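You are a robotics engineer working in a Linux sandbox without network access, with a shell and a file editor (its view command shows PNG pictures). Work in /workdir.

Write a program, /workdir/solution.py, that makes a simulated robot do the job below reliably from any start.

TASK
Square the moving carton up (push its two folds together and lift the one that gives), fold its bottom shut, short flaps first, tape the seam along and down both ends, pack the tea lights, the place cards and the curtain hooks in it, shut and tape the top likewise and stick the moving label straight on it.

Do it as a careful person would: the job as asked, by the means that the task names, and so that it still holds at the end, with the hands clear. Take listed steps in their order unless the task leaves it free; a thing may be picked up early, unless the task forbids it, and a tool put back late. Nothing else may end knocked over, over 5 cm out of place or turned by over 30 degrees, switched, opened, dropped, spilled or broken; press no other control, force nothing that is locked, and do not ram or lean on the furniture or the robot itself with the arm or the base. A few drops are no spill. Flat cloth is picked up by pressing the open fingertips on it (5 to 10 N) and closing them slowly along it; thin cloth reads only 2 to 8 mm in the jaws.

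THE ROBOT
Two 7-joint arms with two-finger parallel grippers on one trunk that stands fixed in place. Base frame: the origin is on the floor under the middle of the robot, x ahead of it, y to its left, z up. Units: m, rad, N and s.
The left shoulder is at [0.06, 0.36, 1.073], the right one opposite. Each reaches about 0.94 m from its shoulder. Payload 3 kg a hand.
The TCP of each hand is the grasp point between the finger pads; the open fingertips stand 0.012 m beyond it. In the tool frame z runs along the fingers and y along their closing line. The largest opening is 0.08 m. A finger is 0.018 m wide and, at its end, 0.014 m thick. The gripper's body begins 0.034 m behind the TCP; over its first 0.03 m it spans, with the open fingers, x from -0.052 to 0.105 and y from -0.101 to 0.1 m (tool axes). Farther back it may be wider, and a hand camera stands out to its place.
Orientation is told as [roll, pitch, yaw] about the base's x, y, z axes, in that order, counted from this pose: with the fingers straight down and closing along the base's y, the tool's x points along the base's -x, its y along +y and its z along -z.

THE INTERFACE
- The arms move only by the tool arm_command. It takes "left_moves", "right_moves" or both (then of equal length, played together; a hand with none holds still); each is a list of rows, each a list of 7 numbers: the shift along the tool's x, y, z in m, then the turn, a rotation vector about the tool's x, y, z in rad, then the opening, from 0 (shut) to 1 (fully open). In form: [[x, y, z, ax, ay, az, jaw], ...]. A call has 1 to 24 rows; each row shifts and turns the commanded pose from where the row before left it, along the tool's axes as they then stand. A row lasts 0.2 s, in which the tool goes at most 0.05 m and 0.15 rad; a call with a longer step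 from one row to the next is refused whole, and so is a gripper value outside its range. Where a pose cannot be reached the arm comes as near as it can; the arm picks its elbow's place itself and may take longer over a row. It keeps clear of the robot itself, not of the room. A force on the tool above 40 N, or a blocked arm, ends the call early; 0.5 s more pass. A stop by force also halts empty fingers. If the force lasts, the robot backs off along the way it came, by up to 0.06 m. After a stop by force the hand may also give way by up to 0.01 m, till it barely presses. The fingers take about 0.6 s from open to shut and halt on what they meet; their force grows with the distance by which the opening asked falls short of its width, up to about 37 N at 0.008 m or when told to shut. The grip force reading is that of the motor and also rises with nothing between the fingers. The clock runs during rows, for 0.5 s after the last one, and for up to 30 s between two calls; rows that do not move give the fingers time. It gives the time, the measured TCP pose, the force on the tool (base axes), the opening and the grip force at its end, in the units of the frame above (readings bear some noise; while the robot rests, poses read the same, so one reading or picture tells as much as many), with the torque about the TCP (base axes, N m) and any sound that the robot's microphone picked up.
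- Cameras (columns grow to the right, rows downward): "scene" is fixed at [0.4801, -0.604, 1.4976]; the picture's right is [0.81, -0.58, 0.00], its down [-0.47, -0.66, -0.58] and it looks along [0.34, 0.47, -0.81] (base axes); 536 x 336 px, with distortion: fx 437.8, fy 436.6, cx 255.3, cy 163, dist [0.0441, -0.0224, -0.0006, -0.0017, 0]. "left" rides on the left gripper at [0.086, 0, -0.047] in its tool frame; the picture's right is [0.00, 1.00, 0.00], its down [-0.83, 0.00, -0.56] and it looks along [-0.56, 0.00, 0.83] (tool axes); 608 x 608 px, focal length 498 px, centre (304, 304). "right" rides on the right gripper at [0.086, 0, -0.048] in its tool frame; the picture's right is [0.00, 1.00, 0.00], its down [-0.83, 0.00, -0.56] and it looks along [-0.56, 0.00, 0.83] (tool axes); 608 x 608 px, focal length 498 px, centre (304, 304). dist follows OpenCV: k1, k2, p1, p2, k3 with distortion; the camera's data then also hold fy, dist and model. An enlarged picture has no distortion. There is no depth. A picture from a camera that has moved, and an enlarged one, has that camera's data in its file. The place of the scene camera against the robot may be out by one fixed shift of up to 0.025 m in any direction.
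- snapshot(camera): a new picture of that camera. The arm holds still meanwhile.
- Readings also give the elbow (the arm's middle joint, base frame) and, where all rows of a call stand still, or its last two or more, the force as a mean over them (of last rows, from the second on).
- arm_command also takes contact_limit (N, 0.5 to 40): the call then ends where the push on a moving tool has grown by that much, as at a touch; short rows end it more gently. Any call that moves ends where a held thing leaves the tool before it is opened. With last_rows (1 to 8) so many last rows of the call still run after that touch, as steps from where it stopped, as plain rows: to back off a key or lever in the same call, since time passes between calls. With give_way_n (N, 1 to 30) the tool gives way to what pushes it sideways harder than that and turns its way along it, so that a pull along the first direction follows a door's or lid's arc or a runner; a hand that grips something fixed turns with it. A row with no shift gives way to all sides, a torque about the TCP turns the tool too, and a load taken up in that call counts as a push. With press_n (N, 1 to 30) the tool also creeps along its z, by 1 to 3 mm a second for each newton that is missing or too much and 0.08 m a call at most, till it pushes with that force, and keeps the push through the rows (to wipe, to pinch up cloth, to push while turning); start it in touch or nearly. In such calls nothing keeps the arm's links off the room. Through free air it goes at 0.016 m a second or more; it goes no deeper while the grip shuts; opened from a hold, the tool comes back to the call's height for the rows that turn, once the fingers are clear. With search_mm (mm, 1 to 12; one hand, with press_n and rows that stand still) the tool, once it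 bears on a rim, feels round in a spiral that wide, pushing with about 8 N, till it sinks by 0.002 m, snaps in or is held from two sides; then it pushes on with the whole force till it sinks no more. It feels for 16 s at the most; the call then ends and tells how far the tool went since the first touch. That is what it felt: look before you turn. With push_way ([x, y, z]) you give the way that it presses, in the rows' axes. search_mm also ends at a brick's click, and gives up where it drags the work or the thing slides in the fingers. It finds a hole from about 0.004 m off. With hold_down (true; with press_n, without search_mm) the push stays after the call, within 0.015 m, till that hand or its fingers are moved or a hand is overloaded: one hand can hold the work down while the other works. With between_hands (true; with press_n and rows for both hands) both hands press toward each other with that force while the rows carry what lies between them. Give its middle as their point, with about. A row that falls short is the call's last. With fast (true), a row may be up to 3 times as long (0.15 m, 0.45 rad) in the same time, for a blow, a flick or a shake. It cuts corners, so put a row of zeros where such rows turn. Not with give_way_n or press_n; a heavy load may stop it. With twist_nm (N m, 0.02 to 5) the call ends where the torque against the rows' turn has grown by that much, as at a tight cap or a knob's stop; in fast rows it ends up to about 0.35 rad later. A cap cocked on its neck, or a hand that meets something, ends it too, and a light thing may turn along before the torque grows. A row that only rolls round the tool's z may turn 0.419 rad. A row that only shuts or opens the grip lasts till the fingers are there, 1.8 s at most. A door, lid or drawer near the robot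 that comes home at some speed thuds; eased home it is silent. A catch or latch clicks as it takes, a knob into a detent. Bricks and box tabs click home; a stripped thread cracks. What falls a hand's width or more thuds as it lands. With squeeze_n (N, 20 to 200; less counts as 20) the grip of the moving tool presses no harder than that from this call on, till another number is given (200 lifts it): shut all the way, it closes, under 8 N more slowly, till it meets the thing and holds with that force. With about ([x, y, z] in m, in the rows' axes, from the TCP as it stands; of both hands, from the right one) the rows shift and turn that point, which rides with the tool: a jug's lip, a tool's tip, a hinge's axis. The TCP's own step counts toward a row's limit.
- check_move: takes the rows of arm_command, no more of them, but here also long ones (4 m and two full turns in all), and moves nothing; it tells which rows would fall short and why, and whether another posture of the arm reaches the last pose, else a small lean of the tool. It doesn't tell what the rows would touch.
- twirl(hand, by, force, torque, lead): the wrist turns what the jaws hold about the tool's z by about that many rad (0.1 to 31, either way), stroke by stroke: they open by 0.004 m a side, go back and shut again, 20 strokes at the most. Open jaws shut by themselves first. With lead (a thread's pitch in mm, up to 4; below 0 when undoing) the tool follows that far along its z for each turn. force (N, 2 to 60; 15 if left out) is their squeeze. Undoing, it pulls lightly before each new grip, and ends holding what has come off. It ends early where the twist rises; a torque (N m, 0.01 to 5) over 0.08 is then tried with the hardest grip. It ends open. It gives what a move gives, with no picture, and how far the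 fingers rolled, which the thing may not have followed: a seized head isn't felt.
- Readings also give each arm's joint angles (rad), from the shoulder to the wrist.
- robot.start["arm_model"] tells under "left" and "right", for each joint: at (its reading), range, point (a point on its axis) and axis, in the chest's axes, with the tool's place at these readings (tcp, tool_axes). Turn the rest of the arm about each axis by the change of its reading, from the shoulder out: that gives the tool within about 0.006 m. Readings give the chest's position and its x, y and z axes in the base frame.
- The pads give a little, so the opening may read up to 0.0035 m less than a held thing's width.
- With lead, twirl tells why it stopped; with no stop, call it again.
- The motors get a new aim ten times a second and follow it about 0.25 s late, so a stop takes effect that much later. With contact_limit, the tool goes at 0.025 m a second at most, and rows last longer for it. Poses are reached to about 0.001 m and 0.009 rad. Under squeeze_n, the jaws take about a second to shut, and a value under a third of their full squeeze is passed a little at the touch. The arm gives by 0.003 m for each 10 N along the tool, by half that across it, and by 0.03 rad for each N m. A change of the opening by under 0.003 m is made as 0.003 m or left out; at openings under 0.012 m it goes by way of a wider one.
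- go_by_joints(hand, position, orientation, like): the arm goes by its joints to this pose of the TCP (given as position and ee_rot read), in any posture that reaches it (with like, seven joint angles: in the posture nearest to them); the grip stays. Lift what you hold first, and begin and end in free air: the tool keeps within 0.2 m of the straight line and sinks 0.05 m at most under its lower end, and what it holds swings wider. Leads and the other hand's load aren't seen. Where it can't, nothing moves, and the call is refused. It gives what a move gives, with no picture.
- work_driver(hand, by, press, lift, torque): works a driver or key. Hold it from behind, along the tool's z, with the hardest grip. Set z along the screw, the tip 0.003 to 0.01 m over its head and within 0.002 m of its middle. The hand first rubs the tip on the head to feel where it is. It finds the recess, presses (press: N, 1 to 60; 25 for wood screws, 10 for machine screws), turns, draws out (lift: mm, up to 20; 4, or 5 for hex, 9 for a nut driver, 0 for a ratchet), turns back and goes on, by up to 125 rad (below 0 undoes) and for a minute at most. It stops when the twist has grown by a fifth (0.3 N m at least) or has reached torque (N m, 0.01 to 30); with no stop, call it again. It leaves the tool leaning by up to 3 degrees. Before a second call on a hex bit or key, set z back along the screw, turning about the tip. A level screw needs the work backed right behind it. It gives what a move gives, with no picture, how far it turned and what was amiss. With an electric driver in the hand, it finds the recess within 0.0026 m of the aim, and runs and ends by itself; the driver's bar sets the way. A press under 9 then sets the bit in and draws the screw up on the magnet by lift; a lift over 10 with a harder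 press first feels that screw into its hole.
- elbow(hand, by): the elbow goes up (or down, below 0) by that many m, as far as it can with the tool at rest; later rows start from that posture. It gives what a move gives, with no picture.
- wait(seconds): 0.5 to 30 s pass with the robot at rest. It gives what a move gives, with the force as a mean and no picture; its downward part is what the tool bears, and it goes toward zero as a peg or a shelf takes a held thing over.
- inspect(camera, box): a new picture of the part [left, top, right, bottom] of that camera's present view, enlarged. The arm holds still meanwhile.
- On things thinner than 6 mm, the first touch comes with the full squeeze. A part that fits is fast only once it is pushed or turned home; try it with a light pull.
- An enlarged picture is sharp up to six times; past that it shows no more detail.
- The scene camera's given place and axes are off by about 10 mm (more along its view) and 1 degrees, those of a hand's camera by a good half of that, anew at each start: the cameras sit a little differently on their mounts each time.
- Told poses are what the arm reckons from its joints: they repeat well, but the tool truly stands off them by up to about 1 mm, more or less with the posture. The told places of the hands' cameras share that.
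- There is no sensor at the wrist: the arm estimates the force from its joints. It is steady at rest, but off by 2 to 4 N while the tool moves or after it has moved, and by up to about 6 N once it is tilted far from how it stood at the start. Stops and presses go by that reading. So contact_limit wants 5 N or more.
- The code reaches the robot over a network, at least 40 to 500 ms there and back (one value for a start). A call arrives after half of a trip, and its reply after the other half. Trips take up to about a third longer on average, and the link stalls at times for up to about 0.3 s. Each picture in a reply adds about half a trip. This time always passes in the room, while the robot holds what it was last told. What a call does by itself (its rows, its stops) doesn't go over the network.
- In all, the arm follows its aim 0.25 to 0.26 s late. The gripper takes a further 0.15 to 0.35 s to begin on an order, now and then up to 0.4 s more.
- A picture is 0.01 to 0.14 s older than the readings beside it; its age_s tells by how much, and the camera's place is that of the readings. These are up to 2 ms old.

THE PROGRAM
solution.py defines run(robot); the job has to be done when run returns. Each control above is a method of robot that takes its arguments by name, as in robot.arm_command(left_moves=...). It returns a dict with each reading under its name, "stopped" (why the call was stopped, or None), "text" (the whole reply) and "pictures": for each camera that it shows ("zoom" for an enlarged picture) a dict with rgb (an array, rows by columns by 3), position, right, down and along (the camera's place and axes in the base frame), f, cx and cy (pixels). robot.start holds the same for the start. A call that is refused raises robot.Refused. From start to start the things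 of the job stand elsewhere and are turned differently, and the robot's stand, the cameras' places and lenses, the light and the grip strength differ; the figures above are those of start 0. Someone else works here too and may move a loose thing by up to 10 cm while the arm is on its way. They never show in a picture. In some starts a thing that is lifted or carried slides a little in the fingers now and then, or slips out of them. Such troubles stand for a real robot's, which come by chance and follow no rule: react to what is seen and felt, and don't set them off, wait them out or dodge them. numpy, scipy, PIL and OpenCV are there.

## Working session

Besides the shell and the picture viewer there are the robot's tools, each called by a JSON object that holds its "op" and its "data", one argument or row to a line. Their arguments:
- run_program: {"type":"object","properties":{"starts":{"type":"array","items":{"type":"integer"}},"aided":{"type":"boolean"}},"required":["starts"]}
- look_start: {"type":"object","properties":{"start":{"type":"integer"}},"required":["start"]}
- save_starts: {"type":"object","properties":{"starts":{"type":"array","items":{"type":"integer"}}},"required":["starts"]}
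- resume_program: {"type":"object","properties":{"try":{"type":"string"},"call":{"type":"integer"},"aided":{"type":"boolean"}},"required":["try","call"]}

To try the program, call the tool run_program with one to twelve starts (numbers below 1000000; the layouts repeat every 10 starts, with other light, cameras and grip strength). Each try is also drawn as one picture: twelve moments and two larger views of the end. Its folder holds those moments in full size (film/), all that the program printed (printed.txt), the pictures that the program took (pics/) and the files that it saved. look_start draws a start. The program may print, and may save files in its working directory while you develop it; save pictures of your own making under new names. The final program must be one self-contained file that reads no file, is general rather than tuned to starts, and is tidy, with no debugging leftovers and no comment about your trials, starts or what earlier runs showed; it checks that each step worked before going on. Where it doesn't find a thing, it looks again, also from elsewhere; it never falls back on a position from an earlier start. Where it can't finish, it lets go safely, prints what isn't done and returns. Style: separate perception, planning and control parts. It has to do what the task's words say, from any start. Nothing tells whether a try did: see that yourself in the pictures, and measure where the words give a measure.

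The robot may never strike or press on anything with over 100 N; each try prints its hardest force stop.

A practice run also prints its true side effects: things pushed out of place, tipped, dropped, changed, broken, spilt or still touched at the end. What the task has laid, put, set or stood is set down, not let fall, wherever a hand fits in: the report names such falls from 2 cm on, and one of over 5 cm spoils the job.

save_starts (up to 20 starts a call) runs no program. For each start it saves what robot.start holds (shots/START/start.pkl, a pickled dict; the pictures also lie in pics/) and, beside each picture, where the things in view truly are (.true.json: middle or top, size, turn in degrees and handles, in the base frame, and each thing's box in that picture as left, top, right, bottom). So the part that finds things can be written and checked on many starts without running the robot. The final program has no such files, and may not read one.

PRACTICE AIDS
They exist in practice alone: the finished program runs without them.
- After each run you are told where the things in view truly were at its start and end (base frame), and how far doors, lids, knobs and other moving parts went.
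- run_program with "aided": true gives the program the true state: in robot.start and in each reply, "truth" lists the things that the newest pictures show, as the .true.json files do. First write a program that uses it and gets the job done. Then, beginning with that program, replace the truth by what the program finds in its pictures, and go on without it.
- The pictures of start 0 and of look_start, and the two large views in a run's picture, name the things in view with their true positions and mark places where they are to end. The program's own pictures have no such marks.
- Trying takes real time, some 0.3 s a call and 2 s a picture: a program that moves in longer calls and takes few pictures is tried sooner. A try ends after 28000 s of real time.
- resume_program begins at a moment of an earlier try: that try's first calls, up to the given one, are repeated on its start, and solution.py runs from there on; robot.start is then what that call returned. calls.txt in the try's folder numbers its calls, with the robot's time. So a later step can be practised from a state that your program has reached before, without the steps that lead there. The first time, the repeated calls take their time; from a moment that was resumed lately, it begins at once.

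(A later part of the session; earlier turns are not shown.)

```bash
cd /workdir && cat dev/src/2_planning.py
```

```text
# ---------------------------------------------------------------------------
# Planning
# ---------------------------------------------------------------------------

GUN_GRIP = shift(*GRIP_SPOT) @ rx(12) @ pointing(-Z, -Y)
TABLE_BOX = box_from(np.eye(4), (0, 2), (-1, 1), (0, TABLE))


def down(camera_side):
    """The tool with its fingertips at the origin, pointing down."""
    return pointing(-Z, camera_side) @ shift(z=-TIP)


def fingertips(face, x, y, height, lean=0.0, camera_side=Y):
    """The fingertips at a point over a face, the wrist leaning toward the face's +y."""
    return face @ shift(x, y, height) @ rx(-lean) @ down(camera_side)


def raised(pose, height):
    return shift(z=height) @ pose


def viewpoint(target, azimuth, pitch, distance):
    """The tool pose from which the hand's camera looks at a target."""
    camera = frame(target) @ rz(azimuth) @ ry(pitch) @ shift(-distance) @ ry(90) @ rz(90)
    return camera @ inv(CAMERA)


def reach_margin(hand, pose):
    """By how much the arm could stretch further at a pose."""
    wrist = apply(pose, (0, 0, -0.21)) - SHOULDER[hand]
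    along = wrist @ pose[:3, 2]
    return 0.719 - np.hypot(along, norm(wrist - along * pose[:3, 2]) - 0.088)


def vantage(hand, target, azimuth, pitch):
    """A viewpoint on the hand's own side, drawn back as far as the arm needs."""
    poses = [viewpoint(target, -azimuth * SIDE[hand], pitch, distance) for distance in span(0.5, 0.7, 0.02)]
    return max(poses, key=lambda pose: min(reach_margin(hand, pose), 0.04))


def wrist_angle(hand, pose):
    """About where the last joint stands for a hand that points down."""
    back = SHOULDER[hand] - place(pose)
    return (heading(pose) - np.degrees(np.arctan2(back[1], back[0])) + 225) % 360 - 225


def wrist_can_turn(hand, pose):
    return -195 < wrist_angle(hand, pose) < 108


def turning_way(hand, start, goal):
    """Waypoints for a hand that points down, turning the way that its last joint allows."""
    turn = wrap(heading(goal) - heading(start))
    turn += 360 * round((wrist_angle(hand, goal) - wrist_angle(hand, start) - turn) / 360)
    unturned = goal.copy()
    unturned[:3, :3] = rz(-turn)[:3, :3] @ goal[:3, :3]
    way = [between(start, unturned, share) for share in (1 / 3, 2 / 3)]
    return [frame(place(pose), rz(turn * share)[:3, :3] @ pose[:3, :3]) for pose, share in zip(way, (1 / 3, 2 / 3))] + [goal]


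def skin(boxes, step=0.012):
    """Points on the surfaces of boxes."""
    points = []
    for box in boxes:
        half = np.array(box.size) / 2
        grid = np.stack(np.meshgrid(*(span(-h, h, step) for h in half)), axis=-1).reshape(-1, 3)
        points.append(apply(box.pose, grid[(np.abs(grid) > half - 1e-6).any(axis=1)]))
    return np.vstack(points)


def clearance(points, obstacles):
    middle = points.mean(axis=0)
    radius = norm(points - middle, axis=1).max()
    near = [box for box in obstacles if box.distance(middle) < radius + 0.05]
    return min([0.05] + [box.distance(points).min() for box in near])


def best_of(candidates, cost, margins):
    """The candidate whose cost plus shortfall of margins is least; margins come cheapest first."""
    best, least = None, np.inf
    for candidate in sorted(candidates, key=cost):
        total = cost(candidate)
        if total >= least:
            break
        for margin in margins(candidate):
            total += 1000 * min(margin, 0) ** 2 - min(margin, 0)
            if total >= least:
                break
        else:
            best, least = candidate, total
    return best


HAND = skin(hand_boxes(np.eye(4), 0.048))
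SHEET = skin([box_from(np.eye(4), (-STANDING, STANDING), (-FLAT_WIDTH / 2, FLAT_WIDTH / 2), (0.004, 0.004))])
FOOTPRINT = skin([box_from(np.eye(4), (-0.185, 0.185), (-0.085, 0.085), (0.004, 0.004)),
                  box_from(np.eye(4), (-0.15, 0.15), (-0.14, 0.14), (0.004, 0.004))], 0.02)


# -- squaring up

SQUEEZED, PINCHED, FIRM, RELEASED = 0.358, 0.347, 0.009, 0.273
OVERFOLD, ROLLING_HEIGHT = 135, 0.245

# Arguments of rocking_grip: the folds are pushed well past square, since the carton springs back.
OPENING_STATIONS = ((45, 0, 9, 15, 0.012), (50, 0.5, 15, 25, 0.01), (55, 1, 28, 35, 0.009),
                    (66, 1, 40, 45, 0.008, -0.008), (85, 1, 50, 50, 0.003, -0.02), (95, 1, 60, 60, 0.002, -0.02),
                    (105, 1, 88, 88, 0.002, -0.02, 0.004), (105, 1, 88, 88, 0.002, -0.02, 0.009),
                    (120, 1, 88, 88, 0.002, -0.02, 0.009), (OVERFOLD, 1, 88, 88, 0, -0.02, 0.009),
                    (OVERFOLD, 1, 88, 88, FIRM, -0.02, 0.009))


def fold_grip(middle, length, rise, left_lean, right_lean, roll=0.0):
    """Both hands, each with an edge of its fingertips on one of the carton's two folds."""
    half = np.array([0, cos(rise), -sin(rise)]) * length / 2
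    return {'left': middle @ ry(roll) @ frame(half) @ rx(-left_lean) @ down(Y) @ shift(FINGER),
            'right': middle @ frame(-half) @ ry(0.69 * roll) @ rx(right_lean) @ down(Y) @ shift(-FINGER)}


def flat_grip(flat, width, lift=0.0, height=0.0):
    """The hands at the folds of the flat carton, the right one lifted."""
    left, right = 0.0036 + height, 0.0078 + height + lift
    rise = np.degrees(np.arctan2(right - left, width))
    return fold_grip(flat @ shift(z=(left + right) / 2), np.hypot(width, right - left), rise, 9, 12)


def diagonal(corner):
    """The distance between the two folds at this angle between the walls."""
    return np.hypot(LENGTH + WIDTH * cos(corner), WIDTH * sin(corner))


def rocking_grip(flat, corner, share, left_lean, right_lean, squeeze, aside=0.0, height=0.0):
    """The hands at the folds of the opening carton, which rocks over its lowest corner.

    The share tells how far the line between the folds has come level.
    """
    foot = np.array([0, PINCHED / 2 - LENGTH + aside, 0.0036 + 0.002 * share + height])
    tilt = share * np.degrees(np.arcsin(WIDTH * sin(corner) / diagonal(corner)))
    left = foot + LENGTH * np.array([0, cos(tilt), sin(tilt)])
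    right = foot + WIDTH * np.array([0, -cos(corner - tilt), sin(corner - tilt)])
    rise = np.degrees(np.arcsin((right[2] - left[2]) / diagonal(corner)))
    return fold_grip(flat @ frame((left + right) / 2), diagonal(corner) - squeeze, rise, left_lean, right_lean)


def level_grip(spot, height, length, roll=90):
    """Both hands level at the folds; at a roll of 90 degrees the carton stands on its flaps."""
    return fold_grip(spot @ shift(z=height), length, 0, 88, 88, roll)


def flat_margins(flat, scene):
    """How well the hands can open the flat carton where it lies, the gun being out of the way."""
    obstacles = scene.obstacles(without='gun')
    grips = [flat_grip(flat, width) for width in (FLAT_WIDTH + 0.011, PINCHED)]
    inside = flat[0, 3] - scene.table_edge
    yield min(inside - 0.035, 0.15 * (inside - 0.06))
    yield from (reach_margin(side, grips[1][side]) - 0.018 for side in HANDS)
    yield reach_margin('right', rocking_grip(flat, *OPENING_STATIONS[6])['right']) - 0.012
    yield clearance(apply(flat, SHEET), obstacles) - 0.012
    yield from (clearance(apply(grip[side], HAND), obstacles) - 0.016 for grip in grips for side in HANDS)


def plan_flat_place(flat, scene):
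    """Where near its present place the flat carton can be opened; it turns only as it travels."""
    def moved(change):
        return shift(*change[:2]) @ flat @ rz(change[2])

    changes = [change for change in itertools.product(span(-0.18, 0.06, 0.01), span(-0.1, 0.14, 0.01), span(-25, 25, 5))
               if 0.003 * abs(change[2]) <= np.hypot(*change[:2])]
    return moved(best_of(changes, lambda change: 0.03 * np.hypot(*change[:2]) + 2e-4 * abs(change[2]),
                         lambda change: flat_margins(moved(change), scene)))


def plan_standing_spot(work, scene):
    """Where the carton is set down with both hands level at its folds."""
    obstacles = scene.obstacles(without='gun')

    def spot(change):
        return shift(*change[:2]) @ frame(place(work)) @ rz(change[2])

    def margins(change):
        grips = [level_grip(spot(change), STANDING, length) for length in (diagonal(OVERFOLD), RELEASED + 0.01)]
        yield spot(change)[0, 3] - scene.table_edge - 0.07
        yield from (reach_margin(side, grip[side]) - 0.015 for side in HANDS for grip in grips)
        yield clearance(apply(spot(change), FOOTPRINT), obstacles) - 0.015
        yield from (clearance(apply(grip[side], HAND), obstacles) - 0.025 for side in HANDS for grip in grips)

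    changes = itertools.product(span(-0.04, 0.04, 0.02), span(-0.16, 0.1, 0.01), span(-10, 20, 5))
    return spot(best_of(changes, lambda c: 0.02 * np.hypot(*c[:2]) + 1e-4 * abs(c[2]), margins))


def plan_gun_place(scene, flats, spot, work):
    """Where the gun leaves room for the carton and for the right hand beside it."""
    grips = [flat_grip(flats[-1], FLAT_WIDTH + 0.02), level_grip(spot, STANDING, RELEASED + 0.01),
             *(wall_grip(work, roll, 0, 0.03, True) for roll in (90, 135, 180))]
    points = np.vstack([apply(spot, FOOTPRINT), *(apply(flat, SHEET) for flat in flats),
                        *(apply(grip['right'], HAND) for grip in grips)])

    def margins(change):
        gun = shift(*change) @ scene.gun
        yield apply(gun, (*ROLL_CENTRE, 0))[0] - scene.table_edge - 0.12
        yield from (reach_margin('right', raised(gun @ GUN_GRIP, height)) - 0.025 for height in (0, 0.2))
        yield clearance(points, gun_boxes(gun)) - 0.018

    changes = itertools.product(span(-0.06, 0, 0.02), span(-0.18, 0, 0.01))
    return shift(*best_of(changes, lambda change: 0.02 * np.hypot(*change), margins)) @ scene.gun


# -- flaps

def crease_path(carton, flap):
    """Shut fingertips that ride on a short flap's free edge and fold it in; they also pin the carton."""
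    hinge = carton.wall(flap)[0] @ shift(z=SHORT_HINGE)
    axes = frame(axes=carton.pose[:3, :3]) @ rx(25) @ down(Y)

    def at(angle, radius=FLAP - 0.0045):
        return frame(apply(hinge, (0, radius * sin(angle), radius * cos(angle) + 0.004 * sin(angle) + 0.004))) @ axes

    arc = [at(angle) for angle in span(carton.upper[flap], 100, 5)]
    above = raised(arc[0], carton.face[2, 3] + 0.15 - arc[0][2, 3])
    return [above, raised(arc[0], 0.012)], arc


def short_flap_hold(face, height=-0.001):
    """The open right hand on the free edges of both short flaps."""
    return fingertips(face, 0, -0.004, height, -27)


def long_flap_push(face, hand, angle):
    """A nearly level hand on the outside of the long flap on its side."""
    radius = np.interp(angle, (0, 45, 60, 75), (0.074, 0.055, 0.052, 0.048))
    across = WIDTH / 2 + 0.001 - radius * sin(angle) + 0.002 * cos(angle)
    height = 0.002 + radius * cos(angle) + 0.010 * sin(angle)
    return fingertips(face, 0, SIDE[hand] * across, height, SIDE[hand] * np.interp(angle, (60, 88), (80, 70)))


def long_flap_press(face, angle, off=0.0):
    """The left hand's fingertips flat on the outside of the left long flap."""
    lean = max(90 - angle, 15)
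    off += PLY / 2 + FINGER * sin(lean + angle - 90)
    return fingertips(face, -0.045, WIDTH / 2 - 0.062 * sin(angle) + off * cos(angle),
                      LONG_HINGE - FACE + 0.062 * cos(angle) + off * sin(angle), lean)


def beside_long_flap(face, hand):
    """The way of a hand from above to the outside of its long flap."""
    upright = long_flap_push(face, hand, 0)
    return [shift(0, SIDE[hand] * 0.05, 0.12) @ upright, shift(y=SIDE[hand] * 0.05) @ upright]


def long_flap_hold(face, angle, extra=0.0):
    """The left hand and its jaw across the seam at the near end, a finger on each long flap."""
    pose = face @ shift(-0.075, 0, 0.008 + 0.067 * cos(angle) + extra) @ ry(-25) @ down(-X)
    return pose, min(1.0, (WIDTH + 0.002 - 0.134 * sin(angle)) / OPENING)


def side_hold(face, height):
    """The left hand on the left long flap, beside the path of the tape gun."""
    return fingertips(face, -0.02, 0.06, height + 0.003, 20)


def splay_grip(face, across, height):
    return {hand: fingertips(face, -0.015, SIDE[hand] * across, height, SIDE[hand] * 20, SIDE[hand] * Y)
            for hand in HANDS}


# -- taping

def gun_at(face, x, height, slant):
    """The gun over the seam, its roller at (x, height), the handle slanting up toward the robot."""
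    return face @ shift(x, 0, height) @ ry(slant) @ frame(axes=np.column_stack([-Z, X, -Y]))


END = (LENGTH + PLY) / 2 + ROLLER_RADIUS
TOP = CLOSED - FACE + ROLLER_RADIUS
LEG = -0.043
UPRIGHT, LOW = 87.5, 25.5

# Stations of the roller (x, height, slant). They lie inside the carton by what the arm and the
# grip give, which is more across the handle than along it.
TAPE_APPROACH = (END + 0.012, 0.04, UPRIGHT), (END + 0.01, LEG, UPRIGHT)
TAPE_UP_FAR_END = (END - 0.012, LEG, UPRIGHT), (END - 0.012, TOP - 0.013, UPRIGHT)
TAPE_OVER_FAR_END = (END - 0.019, TOP - 0.005, UPRIGHT), (0.045, TOP - 0.005, UPRIGHT)
TAPE_ALONG = (0.02, TOP - 0.006, 80), (-0.02, TOP - 0.008, 60), (-0.07, TOP - 0.011, 35), (-0.105, TOP - 0.010, LOW)
TAPE_DOWN_NEAR_END = (-END, TOP - 0.009, LOW), (-END, -0.008, LOW), (0.008 - END, -0.014, LOW), (0.008 - END, LEG, LOW)
TAPE_PARTING = (-END - 0.01, LEG, 35), (-END - 0.025, LEG + 0.01, 40), (-END - 0.025, 0.08, 40)


# -- turning over

def rolled(ground, roll, clear=0.0):
    """The carton rolled away from the robot over a place; at roll 0 its open flaps are down."""
    height = (LENGTH + PLY) / 2 * sin(roll) + max(STANDING * cos(roll), -CLOSED * cos(roll))
    return ground @ shift(z=height + clear) @ ry(roll)


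def wall_grip(ground, roll, clear, gap, second=False):
    """Both hands level against the long walls, for the first or the second quarter turn."""
    spot = apply(rolled(ground, roll, clear), (-0.05, 0, -0.036 if second else 0.022))
    spin = roll - (180 if second else 45)
    lean = 13 * cos(spin)
    across = (WIDTH + PLY) / 2 + gap + FINGER * abs(sin(lean))
    return {hand: frame(spot, ground[:3, :3]) @ ry(spin) @ shift(y=side * across) @ rx(side * lean)
            @ pointing(-side * Y, Z) @ shift(z=-TIP) for hand, side in SIDE.items()}


# -- packing and labelling

PACK_LEAN, PACK_DEPTH = 15, 0.014
LABEL_LAYING = (0.006, 0.085), (-0.02, 0.064), (-0.033, 0.032), (-0.038, 0.02)


def in_carton(face, x, height, tilt=0.0, y=0.0):
    """The right hand inside the carton, the fingertips this far over its floor."""
    return face @ shift(x, y, height - FACE - SHORT_HINGE + PLY / 2) @ ry(tilt) @ rx(PACK_LEAN) @ down(Y)


def stow_path(carton, size, under=None):
    """The way of a held pack into the carton: to the near end, or onto a pile of some height in the middle."""
    rest = size[2] - PACK_DEPTH
    if under is None:
        stations = [(0, 0.093, 0), (-0.02, 0.063, 15), (-0.045, 0.048, 32), (-0.047, rest + 0.008, 32)]
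    else:
        stations = [(0.002, 0.1, 0), (0.002, under + rest, 0)]
    hand, walls = skin(hand_boxes(np.eye(4), 0.06)), carton.boxes()[:8]
    y = max(span(-0.02, 0.01, 0.002),
            key=lambda y: min(0.008, clearance(apply(in_carton(carton.face, *stations[-1], y), hand), walls[2:4] + walls[6:]))
            - 0.01 * abs(y))
    return [in_carton(carton.face, *station, y) for station in [(0, 0.22, 0), *stations]]


def pack_grasp(pack, turn, lean, tilt=0.0, offset=0.0):
    """A grasp across a pack's width, the wrist leaning away from the camera."""
    top = pack.pose @ rz(turn) @ shift(offset, 0, pack.size[2] / 2 - PACK_DEPTH)
    return top @ rx(tilt) @ ry(-lean) @ down(X)


def plan_grasp(hand, pack, obstacles, leans, tilts=(0,)):
    """The plainest grasp of a pack that the arm reaches and that touches nothing else, or None."""
    points = skin(hand_boxes(np.eye(4), pack.size[1] + 0.02))

    def margins(choice):
        pose = pack_grasp(pack, *choice)
        yield 0 if wrist_can_turn(hand, pose) else -1
        yield min(reach_margin(hand, pose), reach_margin(hand, raised(pose, 0.18))) - 0.015
        for height in span(0, 0.12, 0.03):
            yield clearance(apply(raised(pose, height), points), obstacles + [TABLE_BOX]) - 0.008

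    def cost(choice):
        turn, lean, tilt, offset = choice
        return 1e-6 * abs(wrap(heading(pack.pose) + turn - 90)) + 2e-5 * abs(lean) + 1e-4 * abs(tilt) + 0.03 * abs(offset)

    choices = itertools.product((0, 180), leans, tilts, (0, -0.012, 0.012))
    choice = best_of(choices, cost, margins)
    return pack_grasp(pack, *choice) if min(margins(choice)) > -0.005 else None


def plan_relay(hand, pack, grasp, board, obstacles):
    """A free place on the board where a pack can be put so that the right hand gets at it."""
    held = inv(pack.pose) @ grasp
    points = skin(hand_boxes(np.eye(4), pack.size[1] + 0.02))

    def placed(spot):
        pose = board.pose @ shift(spot[0], spot[1], (BOARD_SIZE[2] + pack.size[2]) / 2) @ rz(spot[2])
        return Box(pose, pack.size)

    def margins(spot):
        box = placed(spot)
        grasps = (hand, box.pose @ held), ('right', pack_grasp(box, 0 if spot[2] > 0 else 180, PACK_LEAN))
        yield from (0 if wrist_can_turn(*grasp) else -1 for grasp in grasps)
        yield from (reach_margin(side, raised(pose, height)) - 0.022 for side, pose in grasps for height in (0, 0.18))
        yield clearance(skin([box]), obstacles) - 0.015
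        for (_, pose), height in itertools.product(grasps, span(0, 0.12, 0.04)):
            yield clearance(apply(raised(pose, height), points), obstacles) - 0.014

    spots = itertools.product(span(-0.145, -0.025, 0.01), span(-0.095, 0.045, 0.01), (90, -90, 60, -120))
    return placed(best_of(spots, lambda spot: 0.005 * (spot[0] + spot[1] + 1) + 2e-4 * (abs(spot[2]) != 90), margins))


def label_grip(surface, x, height, lean=40):
    """The left hand at the near end of a label, one finger over it and one under it."""
    return surface @ shift(x, 0, height) @ ry(-lean) @ down(Y)


def label_dab(surface, x, height):
    """The right hand's fingertips across a label."""
    return surface @ shift(x, 0, height + 0.003) @ rz(15) @ ry(17) @ down(X)


def plan_work_place(scene):
    """The place on the table where both arms can do every step on the carton."""
    obstacles, hand = scene.obstacles(without='gun'), skin(hand_boxes(np.eye(4), 0.04))
    body = skin([box_from(np.eye(4), (-0.13, 0.13), (-0.085, 0.085), (0.0, 0.05))], 0.02)
    bottom, top = (shift(z=height + FACE) for height in (STANDING, CLOSED))
    grips = [wall_grip(np.eye(4), roll, 0, 0.012, second) for roll, second in
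             ((0, False), (90, False), (90, True), (135, True), (180, True))]
    poses = {'left': [long_flap_hold(top, 90)[0], side_hold(top, 0), long_flap_press(top, 90), splay_grip(top, 0.055, 0.06)['left'],
                      label_grip(top @ shift(y=0.04), 0.006, 0.09), *(grip['left'] for grip in grips)],
             'right': [gun_at(top, END + 0.012, LEG, UPRIGHT) @ GUN_GRIP, in_carton(top, -0.047, 0.037, 32),
                       gun_at(bottom, END + 0.012, 0.04, UPRIGHT) @ GUN_GRIP]}

    def ground(spot):
        return shift(*spot[:2], TABLE) @ rz(spot[2])

    def margins(spot):
        yield spot[0] - 0.085 - scene.table_edge
        reaches = [reach_margin(side, ground(spot) @ pose) for side in HANDS for pose in poses[side]]
        yield from (min(reach - 0.018, 0.25 * (reach - 0.045)) for reach in reaches)
        yield 2 * (clearance(apply(ground(spot), body), obstacles) - 0.045)
        for grip in grips[2:]:
            yield from (2 * (clearance(apply(ground(spot) @ grip[side], hand), obstacles) - 0.01) for side in HANDS)

    spots = itertools.product(span(0.62, 0.74, 0.01), span(-0.4, -0.1, 0.01), span(-15, 10, 2.5))
    return ground(best_of(spots, lambda spot: 0.01 * np.hypot(spot[0] - 0.67, spot[1] + 0.22) + 2e-5 * abs(spot[2]),
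                          margins))
```

```bash
cd /workdir && cat dev/src/3_control.py
```

```text
# ---------------------------------------------------------------------------
# Control
# ---------------------------------------------------------------------------

class Arms:
    """Moves the hands along waypoints and tells when they do not get there."""

    ZERO_AXES = np.diag([-1.0, 1.0, -1.0])
    ROWS_PER_CALL = 24

    def __init__(self, robot):
        self.robot = robot
        self.reply = robot.start
        self.posture = {hand: list(robot.start[hand + '_joint angles']) for hand in HANDS}
        self.aim = {hand: self.pose(hand) for hand in HANDS}
        self.jaw = {hand: min(1.0, self.gap(hand) / OPENING) for hand in HANDS}
        self.adrift = set()
        self.heard = ''

    def pose(self, hand):
        turn = Rotation.from_euler('xyz', self.reply[hand + '_ee_rot']).as_matrix()
        return frame(self.reply[hand + '_position'], turn @ self.ZERO_AXES)

    def gap(self, hand):
        return self.reply[hand + '_finger_gap']

    def force(self, hand):
        return np.array(self.reply[hand + '_force'], float)

    def _order(self, control, **arguments):
        """Give the robot an order and tell why it was stopped, if it was."""
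        try:
            self.reply = control(**arguments)
        except self.robot.Refused as refusal:
            raise Trouble(f'the robot refused: {refusal}') from refusal
        self.heard += ' '.join(line for line in self.reply['text'].splitlines() if 'heard' in line)
        return self.reply['stopped']

    def listen(self):
        """The sounds since the last call of this method."""
        heard, self.heard = self.heard, ''
        return heard

    def _rows(self, paths, speed, turn_speed):
        """Rows that lead each hand through its waypoints, the hands keeping in step."""
        rows = {hand: [] for hand in paths}
        for index in range(max(map(len, paths.values()))):
            legs = {}
            for hand, path in paths.items():
                goal = path[min(index, len(path) - 1)]
                goal, jaw = goal if isinstance(goal, tuple) else (goal, self.jaw[hand])
                legs[hand] = self.aim[hand], goal, self.jaw[hand], jaw
                self.aim[hand], self.jaw[hand] = goal, jaw
            count = max(1, *(int(np.ceil(max(np.divide(apart(*leg[:2]), (speed, turn_speed)))))
                             for leg in legs.values()))
            for hand, (start, goal, first_jaw, jaw) in legs.items():
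                step = (place(goal) - place(start)) / count
                turn = turn_between(start, goal) / count
                for row in range(count):
                    axes = between(start, goal, row / count)[:3, :3]
                    opening = first_jaw + (jaw - first_jaw) * (row + 1) / count
                    rows[hand].append([*(step @ axes), *turn, np.clip(opening, 0, 1)])
        return rows

    def move(self, left=None, right=None, speed=0.045, turn_speed=8.0, hold=0, jaws=None, slack=0.005, **options):
        """Follow waypoints, each a pose or (pose, jaw); the speeds are per row.

        With a contact_limit it returns whether a touch ended the move. Any other
        stop, and a hand that falls short, raise Trouble.
        """
        paths = {hand: path if isinstance(path, list) else [path]
                 for hand, path in zip(HANDS, (left, right)) if path is not None}
        for hand, jaw in (jaws or {}).items():
            self.jaw[hand] = jaw
            paths.setdefault(hand, [self.aim[hand]])
        rows = self._rows(paths, speed, turn_speed)
        for hand in rows:
            rows[hand] = np.array(rows[hand] + [[0] * 6 + [self.jaw[hand]]] * hold, float)
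        count = len(next(iter(rows.values())))
        for part in np.array_split(np.arange(count), -(-count // self.ROWS_PER_CALL)):
            moves = {hand + '_moves': rows[hand][part].tolist() for hand in rows}
            stopped = self._order(self.robot.arm_command, **moves, **options)
            if stopped:
                self._settle(rows)
                if 'contact_limit' in options and 'as much as was asked' in stopped:
                    return True
                raise Trouble(f'the arm stopped: {stopped}')
        for hand in self.adrift & set(rows):
            self.aim[hand] = self.pose(hand)
            self.adrift.remove(hand)
        if 'press_n' in options:
            self._settle(rows)
        for hand in rows:
            distance, angle = apart(self.pose(hand), self.aim[hand])
            load = norm(self.force(hand))
            if distance > slack + 0.0008 * load or angle > 600 * slack + 0.4 * load:
                self._settle([hand])
                raise Trouble(f'the {hand} hand fell short by {distance:.3f} m and {angle:.0f} degrees')
        return False

    def together(self, grips, **options):
        """Move both hands through waypoints that give a pose for each."""
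        self.move(*([grip[hand] for grip in grips] for hand in HANDS), **options)

    def lower(self, **goals):
        """Go the last bit toward a thing, where nothing should be in the way."""
        if self.move(**goals, speed=0.005, contact_limit=8):
            raise Trouble('something is in the way of the hand')

    def require_squeeze(self, least):
        """Make sure that the hands press on something between them."""
        across = unit(place(self.pose('left')) - place(self.pose('right')))
        if (self.force('left') - self.force('right')) @ across / 2 < least:
            raise Trouble('the hands do not have the carton between them')

    def _settle(self, hands):
        """Go on from where the hands stand; since a load shifts them, do so once more after the next move."""
        for hand in hands:
            self.aim[hand] = self.pose(hand)
            self.adrift.add(hand)

    def trim(self):
        """With both hands at rest in free air, take up what they stand off their aims."""
        self.aim = {hand: self.pose(hand) for hand in HANDS}

    def grip(self, hand, jaw):
        """Open or shut the fingers and tell the gap that they come to."""
        self.move(jaws={hand: jaw}, hold=3)
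        return self.gap(hand)

    def swing(self, hand, pose):
        """Go to a pose in free air by the joints, in the arm's usual posture."""
        if np.allclose(pose, self.aim[hand]):
            return
        angles = Rotation.from_matrix(pose[:3, :3] @ self.ZERO_AXES).as_euler('xyz')
        stopped = self._order(self.robot.go_by_joints, hand=hand, position=place(pose).tolist(),
                              orientation=angles.tolist(), like=self.posture[hand])
        if stopped:
            self._settle([hand])
            raise Trouble(f'the arm stopped: {stopped}')
        self.aim[hand] = pose
        self.adrift.discard(hand)

    def wait(self, seconds):
        self._order(self.robot.wait, seconds=seconds)

    def picture(self, hand):
        return self.robot.snapshot(camera=hand)['pictures'][hand]
```

```bash
cd /workdir && sed -n 1,330p dev/src/4_job.py
```

```text
# ---------------------------------------------------------------------------
# The job
# ---------------------------------------------------------------------------

# Viewpoints (target, azimuth, pitch, distance) that cover the table between them.
SURVEY = [{'left': ((0.76, 0.10, 0.76), 0, 58, 0.52), 'right': ((0.76, -0.42, 0.76), -35, 55, 0.48)},
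          {'left': ((0.76, 0.12, 0.76), 40, 55, 0.45), 'right': ((0.78, -0.34, 0.76), 0, 56, 0.55)},
          {'left': ((0.70, 0.13, 0.76), 0, 60, 0.29), 'right': ((0.80, -0.50, 0.76), 0, 60, 0.29)},
          {'left': ((0.74, 0.02, 0.76), -50, 70, 0.46), 'right': ((0.74, -0.25, 0.76), 50, 70, 0.48)},
          {'left': ((0.86, -0.05, 0.80), -20, 45, 0.52), 'right': ((0.86, -0.28, 0.80), 20, 45, 0.52)},
          {'left': ((0.78, -0.05, 0.76), -55, 44, 0.55), 'right': ((0.78, -0.25, 0.76), 55, 44, 0.55)}]
LOOKOUTS = (55, 47), (35, 55), (70, 55)  # azimuth and pitch
ASIDE = shift(0.45, 0.5, 1.15) @ down(-X)
SAFE_HEIGHT = TABLE + 0.32
SPLAYED = {LEFT: -28, RIGHT: -28}
SHUT = dict.fromkeys(FLAPS, 90)
SETTING_TIME = 20  # s: a fold that is held springs back less
ATTEMPTS = 4


def ensure(condition, complaint):
    if not condition:
        raise Trouble(complaint)


class Job:
    """The steps of the job. Each checks its outcome and can be begun again after a mishap."""

    def __init__(self, robot):
        self.arms = Arms(robot)
        self.mount = {hand: np.eye(4) for hand in HANDS}
        self.scene = self.flat = self.carton = None
        self.work = self.standing_spot = self.gun_home = self.gun_aside = None
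        self.gun_grip = GUN_GRIP
        self.taken = {}  # for each hand that holds a thing, the pose at which it can put it back
        self.packed = {}  # the packs in the carton and their sizes as they lie
        self.failures = 0

    def steps(self):
        def closing(side):
            return [(f'fold the far short {side} flap', partial(self.crease, FAR)),
                    (f'fold the near short {side} flap', partial(self.crease, NEAR)),
                    (f'catch the short {side} flaps under a long one', self.tuck_short_flaps),
                    (f'fold the long {side} flaps', self.fold_long_flaps),
                    (f'tape the {side}', self.tape)]

        return [('look round', self.survey),
                ('make room for the carton', self.make_room),
                ('square the carton up', self.square_up),
                ('bring the carton to the working place', partial(self.keep_at_work, 0.012)),
                *closing('bottom'),
                ('lay the tape gun aside', lambda: self.lay_gun(self.gun_aside)),
                ('turn the carton over', self.turn_over),
                ('spread the long flaps', self.splay),
                *((f'pack the {name}', partial(self.pack, name)) for name in PACK_SIZES),
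                *closing('top'),
                ('put the tape gun back', lambda: self.lay_gun(self.gun_home)),
                ('stick the label on', self.label)]

    def do(self):
        steps = self.steps()
        for index, (name, step) in enumerate(steps):
            if not self.persist(name, step):
                self.recover(keep_label=False)
                print('Not done:', '; '.join(name for name, _ in steps[index:]))
                return
        print('The carton is packed, taped and labelled.')

    def persist(self, name, step):
        """Do a step, going back to a safe start after each mishap; tell whether it worked."""
        self.failures = 0
        while self.failures < ATTEMPTS:
            try:
                if self.failures:
                    self.recover()
                    if self.carton:
                        self.see_carton()
                step()
                return True
            except Trouble as trouble:
                print(f'Could not {name}: {trouble}')
                self.failures += 1
        return False

    def recover(self, keep_label=True):
        """Bring both hands clear of everything and put back what they still hold."""
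        arms = self.arms
        for hand in HANDS:
            with suppress(Trouble):
                if hand not in self.taken:
                    arms.grip(hand, np.clip((arms.gap(hand) + 0.016) / OPENING, arms.jaw[hand], 1))
                    arms.move(**{hand: arms.aim[hand] @ shift(z=-0.025)}, speed=0.01, slack=0.05)
        for hand in HANDS:
            with suppress(Trouble):
                lift = max(SAFE_HEIGHT - arms.aim[hand][2, 3], 0)
                arms.move(**{hand: raised(arms.aim[hand], lift)}, speed=0.02, slack=0.05)
        for hand, pose in list(self.taken.items()):
            with suppress(Trouble):
                if arms.gap(hand) < LABEL_GAP:
                    del self.taken[hand]
                elif arms.gap(hand) > 0.005 or not keep_label:
                    self.set_down(hand, pose)

    # -- looking

    def look(self, *hands, scale=1.0):
        state = {hand: (self.arms.pose(hand), self.arms.gap(hand)) for hand in HANDS}
        return [View(self.arms.picture(hand), hand, state, self.mount[hand], scale) for hand in hands or HANDS]

    def seek(self, finder, target, hands=HANDS):
        """Look for a thing from one lookout after another, till the finder finds it."""
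        for lookout in LOOKOUTS:
            for hand in hands[::-1]:
                self.arms.swing(hand, vantage(hand, target, *lookout))
            try:
                return finder(self.look(*hands))
            except NotSeen:
                if lookout == LOOKOUTS[-1]:
                    raise

    def at_work(self, finder, hands=HANDS):
        return self.seek(finder, place(self.work) + 0.14 * Z, hands)

    def see_carton(self, flaps=None):
        """Find the carton again, some of its flaps being expected at new angles."""
        self.carton = self.at_work(partial(find_carton, guess=self.carton.folded(flaps or {})))
        return self.carton

    def glance(self, held_flaps):
        """Find the carton's place again with the left camera, while the right hand is at work."""
        found = self.at_work(partial(find_carton, guess=self.carton.folded(held_flaps)), ['left'])
        self.carton = replace(found, upper=self.carton.upper)

    def survey(self):
        views = []
        for spots in SURVEY:
            self.arms.together([{hand: viewpoint(target, azimuth - 5 * SIDE[hand] * self.failures, pitch, distance)
                                 for hand, (target, azimuth, pitch, distance) in spots.items()}], hold=1)
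            views += self.look()
        self.mount, self.scene, self.flat = find_all(views)
        self.work = plan_work_place(self.scene)
        self.standing_spot = plan_standing_spot(self.work, self.scene)

    # -- taking and setting down

    def take(self, hand, name, least, most):
        """Shut the fingers on a thing whose thickness lies between two bounds."""
        ensure(least <= self.arms.grip(hand, 0.0) <= most, f'the fingers missed the {name}')
        self.taken[hand] = self.arms.aim[hand]

    def let_go(self, hand, room=0.02):
        self.arms.grip(hand, min((self.arms.gap(hand) + room) / OPENING, 1))
        del self.taken[hand]

    def set_down(self, hand, pose):
        arms = self.arms
        above = raised(pose, np.clip(arms.aim[hand][2, 3] - pose[2, 3], 0.02, 0.26))
        way = turning_way(hand, arms.aim[hand], above) if arms.aim[hand][2, 2] < -0.7 else [above]
        arms.move(**{hand: [*way, raised(pose, 0.02)]}, speed=0.025, turn_speed=6)
        arms.move(**{hand: raised(pose, -0.002)}, speed=0.005, hold=1, contact_limit=10)
        self.let_go(hand)
        arms.move(**{hand: raised(pose, 0.2)}, slack=0.02)

    # -- squaring up

    def see_flat(self):
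        self.flat = self.seek(lambda views: find(views, 'flat carton', self.flat, 0.12, 20), place(self.flat))

    def drag_flat(self, goal):
        arms, press = self.arms, shift(z=0.014) @ down(-X)
        arms.move(right=[raised(self.flat @ press, 0.15), raised(self.flat @ press, 0.02)], jaws={'right': 1.0})
        arms.move(right=self.flat @ press, speed=0.005, hold=6, press_n=8)
        held = inv(self.flat) @ arms.aim['right']
        arms.move(right=goal @ held, speed=0.008, turn_speed=2.5, press_n=8)
        arms.move(right=raised(arms.aim['right'], 0.15))
        self.flat = goal

    def make_room(self):
        """Slide the gun aside and the flat carton to where both hands get at its folds."""
        self.see_flat()
        goal = plan_flat_place(self.flat, self.scene)
        self.gun_aside = plan_gun_place(self.scene, [self.flat, goal], self.standing_spot, self.work)
        if apart(self.gun_aside, self.scene.gun)[0] > 0.005:
            self.lay_gun(self.gun_aside, 0.004)
            self.see_flat()
        for _ in range(3):
            if min(flat_margins(self.flat, self.scene)) > -0.007:
                return
            self.drag_flat(goal)
            self.see_flat()
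        ensure(min(flat_margins(self.flat, self.scene)) > -0.012, 'the hands would not get at the folds')

    def pinch_flat(self):
        """Push the two folds together and lift the one that gives."""
        arms, flat, wide = self.arms, self.flat, FLAT_WIDTH + 0.011
        arms.together([flat_grip(flat, wide + 0.01, height=0.14), flat_grip(flat, wide, height=0.016)],
                      jaws={'left': 0.6, 'right': 0.0}, hold=3)
        arms.trim()
        ensure(apart(find(self.look(scale=0.5), 'flat carton', flat, 0.01, 3), flat)[0] < 0.008, 'it has been moved')
        arms.lower(**flat_grip(flat, wide))
        arms.together([flat_grip(flat, SQUEEZED)], speed=0.003)
        arms.require_squeeze(10)
        arms.together([flat_grip(flat, PINCHED, lift=0.03), flat_grip(flat, PINCHED, lift=0.085)], speed=0.003)

    def open_and_stand(self):
        """Open the pinched carton past square, lift it, roll it onto its flaps and set it down."""
        arms, flat, spot = self.arms, self.flat, self.standing_spot
        path = [rocking_grip(flat, *station) for station in OPENING_STATIONS]
        for part in (path[:5], path[5:8], path[8:]):
            arms.together(part, speed=0.008, turn_speed=3, hold=1)
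        arms.require_squeeze(5)
        firm = diagonal(OVERFOLD) - FIRM
        middle = flat @ shift(y=np.mean([apply(inv(flat), place(pose))[1] for pose in path[-1].values()]))
        arms.together([level_grip(middle, 0.2, firm, 0)], speed=0.008, turn_speed=3)
        arms.together([level_grip(spot, ROLLING_HEIGHT, firm, 0)], speed=0.015, turn_speed=4)
        arms.together([level_grip(spot, ROLLING_HEIGHT, firm, roll) for roll in span(10, 90, 10)], turn_speed=5)
        arms.together([level_grip(spot, STANDING + 0.003, firm)], speed=0.012, hold=2)
        self.carton = Carton(spot @ shift(z=STANDING) @ rz(51), corner=100)
        arms.together([level_grip(spot, STANDING + 0.001, RELEASED)], speed=0.008, hold=2)
        arms.together([level_grip(spot, STANDING + 0.06, RELEASED + 0.01),
                       level_grip(spot, STANDING + 0.2, RELEASED + 0.03, 60)], slack=0.05)

    def square_up(self):
        if self.carton is None:
            if self.failures:
                self.make_room()
            self.pinch_flat()
            self.open_and_stand()
        ensure(abs(self.see_carton().corner - 90) < 20, 'it does not stay square')

    def keep_at_work(self, slack):
        """If the carton stands off the working place, slide it there by its right flap."""
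        arms = self.arms
        goal = raised(self.work, self.carton.pose[2, 3] - TABLE)
        for slides_left in (3, 2, 1, 0):
            carton = self.carton
            distance, angle = apart(carton.pose, goal)
            if distance < slack and angle < 300 * slack:
                return
            ensure(slides_left, 'the carton does not stay at the working place')
            grip = carton.flap_box(RIGHT).pose @ shift(z=0.015) @ down(-X)
            arms.move(right=[grip @ shift(z=-0.09), grip], jaws={'right': 0.5})
            arms.grip('right', 0.0)
            held = inv(carton.pose) @ grip
            arms.move(right=[between(carton.pose, goal, share) @ held for share in span(0, 1, 0.15)],
                      speed=0.015, turn_speed=4.5, hold=2)
            self.carton = replace(carton, pose=goal)
            arms.grip('right', 0.5)
            arms.move(right=arms.aim['right'] @ shift(z=-0.1))
            self.see_carton()

    # -- flaps

    def crease(self, flap):
        approach, arc = crease_path(self.carton, flap)
        self.arms.move(right=approach, jaws={'right': 0.0})
        self.arms.move(right=arc, speed=0.008)
        self.arms.wait(SETTING_TIME)
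        self.arms.move(right=raised(arc[-1], 0.15), speed=0.025)
        ensure(self.see_carton({flap: 59}).upper[flap] > 45, 'it stands up again')

    def tuck_short_flaps(self):
        """Hold the short flaps down and catch them under the left long flap."""
        self.keep_at_work(0.025)
        arms, face = self.arms, self.carton.face
        arms.move(right=[short_flap_hold(face, 0.15), short_flap_hold(face, 0.06)], jaws={'right': 1.0})
        arms.move(right=short_flap_hold(face), speed=0.008, hold=2)
        self.glance({NEAR: 90, FAR: 90})
        face = self.carton.face
        approach = beside_long_flap(face, 'left')
        push = [long_flap_push(face, 'left', angle) for angle in span(self.carton.upper[LEFT] - 10, 75, 5)]
        arms.move(left=approach, jaws={'left': 0.0})
        arms.move(left=push, speed=0.008)
        arms.wait(SETTING_TIME)
        arms.move(left=[long_flap_push(face, 'left', angle) for angle in (45, 20)] + approach[::-1], speed=0.02)
        arms.move(right=[fingertips(face, 0, -0.015, 0.03, -27), fingertips(face, 0, -0.025, 0.15, -27)], speed=0.02)
        ensure(self.see_carton({NEAR: 86, FAR: 86, LEFT: 38}).upper[LEFT] > 25, 'the long flap stands up again')

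    def fold_long_flaps(self):
        """Press the left long flap flat, which holds the carton, and push the right one over."""
        if self.carton.upper[RIGHT] < 20:
            self.keep_at_work(0.02)
        arms, face, (left, right) = self.arms, self.carton.face, self.carton.upper[LEFT:]
        above = [raised(long_flap_press(face, left, 0.03), 0.08), long_flap_press(face, left, 0.015)]
        press = [long_flap_press(face, angle) for angle in span(left, 90, 5)]
        arms.move(left=above, jaws={'left': 0.6})
        arms.move(left=press + [long_flap_press(face, 90, -0.0025)], speed=0.006, hold=2)
        face = face @ shift(-0.02)
        approach = beside_long_flap(face, 'right')
        arms.move(right=approach, jaws={'right': 0.0})
        arms.move(right=[long_flap_push(face, 'right', angle) for angle in span(right - 10, 88, 5)], speed=0.008)
        arms.wait(SETTING_TIME)
        arms.move(right=[long_flap_push(face, 'right', angle) for angle in (60, 45, 25)] + approach[::-1], speed=0.02)
        arms.move(left=press[::-2] + above[::-1], speed=0.015)
        ensure(min(self.see_carton({LEFT: 50, RIGHT: 50}).upper[LEFT:]) > 40, 'they stand up again')

    # -- the tape gun

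    def see_gun(self):
        """Look at the gun from close by, after searching the table if it is not where it was."""
        def close_up():
            gun = self.scene.gun
            self.arms.swing('right', viewpoint(apply(gun, (-0.05, -0.13, 0)), heading(gun) + 90, 58, 0.36))
            return find(self.look('right'), 'tape gun', gun, 0.12, 30)

        self.arms.grip('right', 0.8)
        try:
            self.scene.gun = close_up()
        except NotSeen:
            hub = apply(self.scene.gun, (*ROLL_CENTRE, 0))
            self.scene.gun = self.seek(lambda views: find_stray_gun(views, hub), hub, ['right'])
            self.scene.gun = close_up()

    def take_gun(self):
        arms, grip = self.arms, self.scene.gun @ GUN_GRIP
        arms.move(right=[raised(grip, 0.15), raised(grip, 0.05)])
        arms.lower(right=grip)
        self.take('right', 'tape gun', 0.019, 0.025)
        self.gun_grip = GUN_GRIP
        if self.gun_home is None:
            self.gun_home = self.scene.gun
        arms.move(right=raised(grip, 0.02), speed=0.005)

    def lay_gun(self, goal, slack=0.02):
        """Lay the gun down at a place, from the hand or from where it lies."""
        def lies_within(limit):
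            self.see_gun()
            distance, angle = apart(self.scene.gun @ GUN_GRIP, goal @ GUN_GRIP)
            return distance < limit and angle < 10
```

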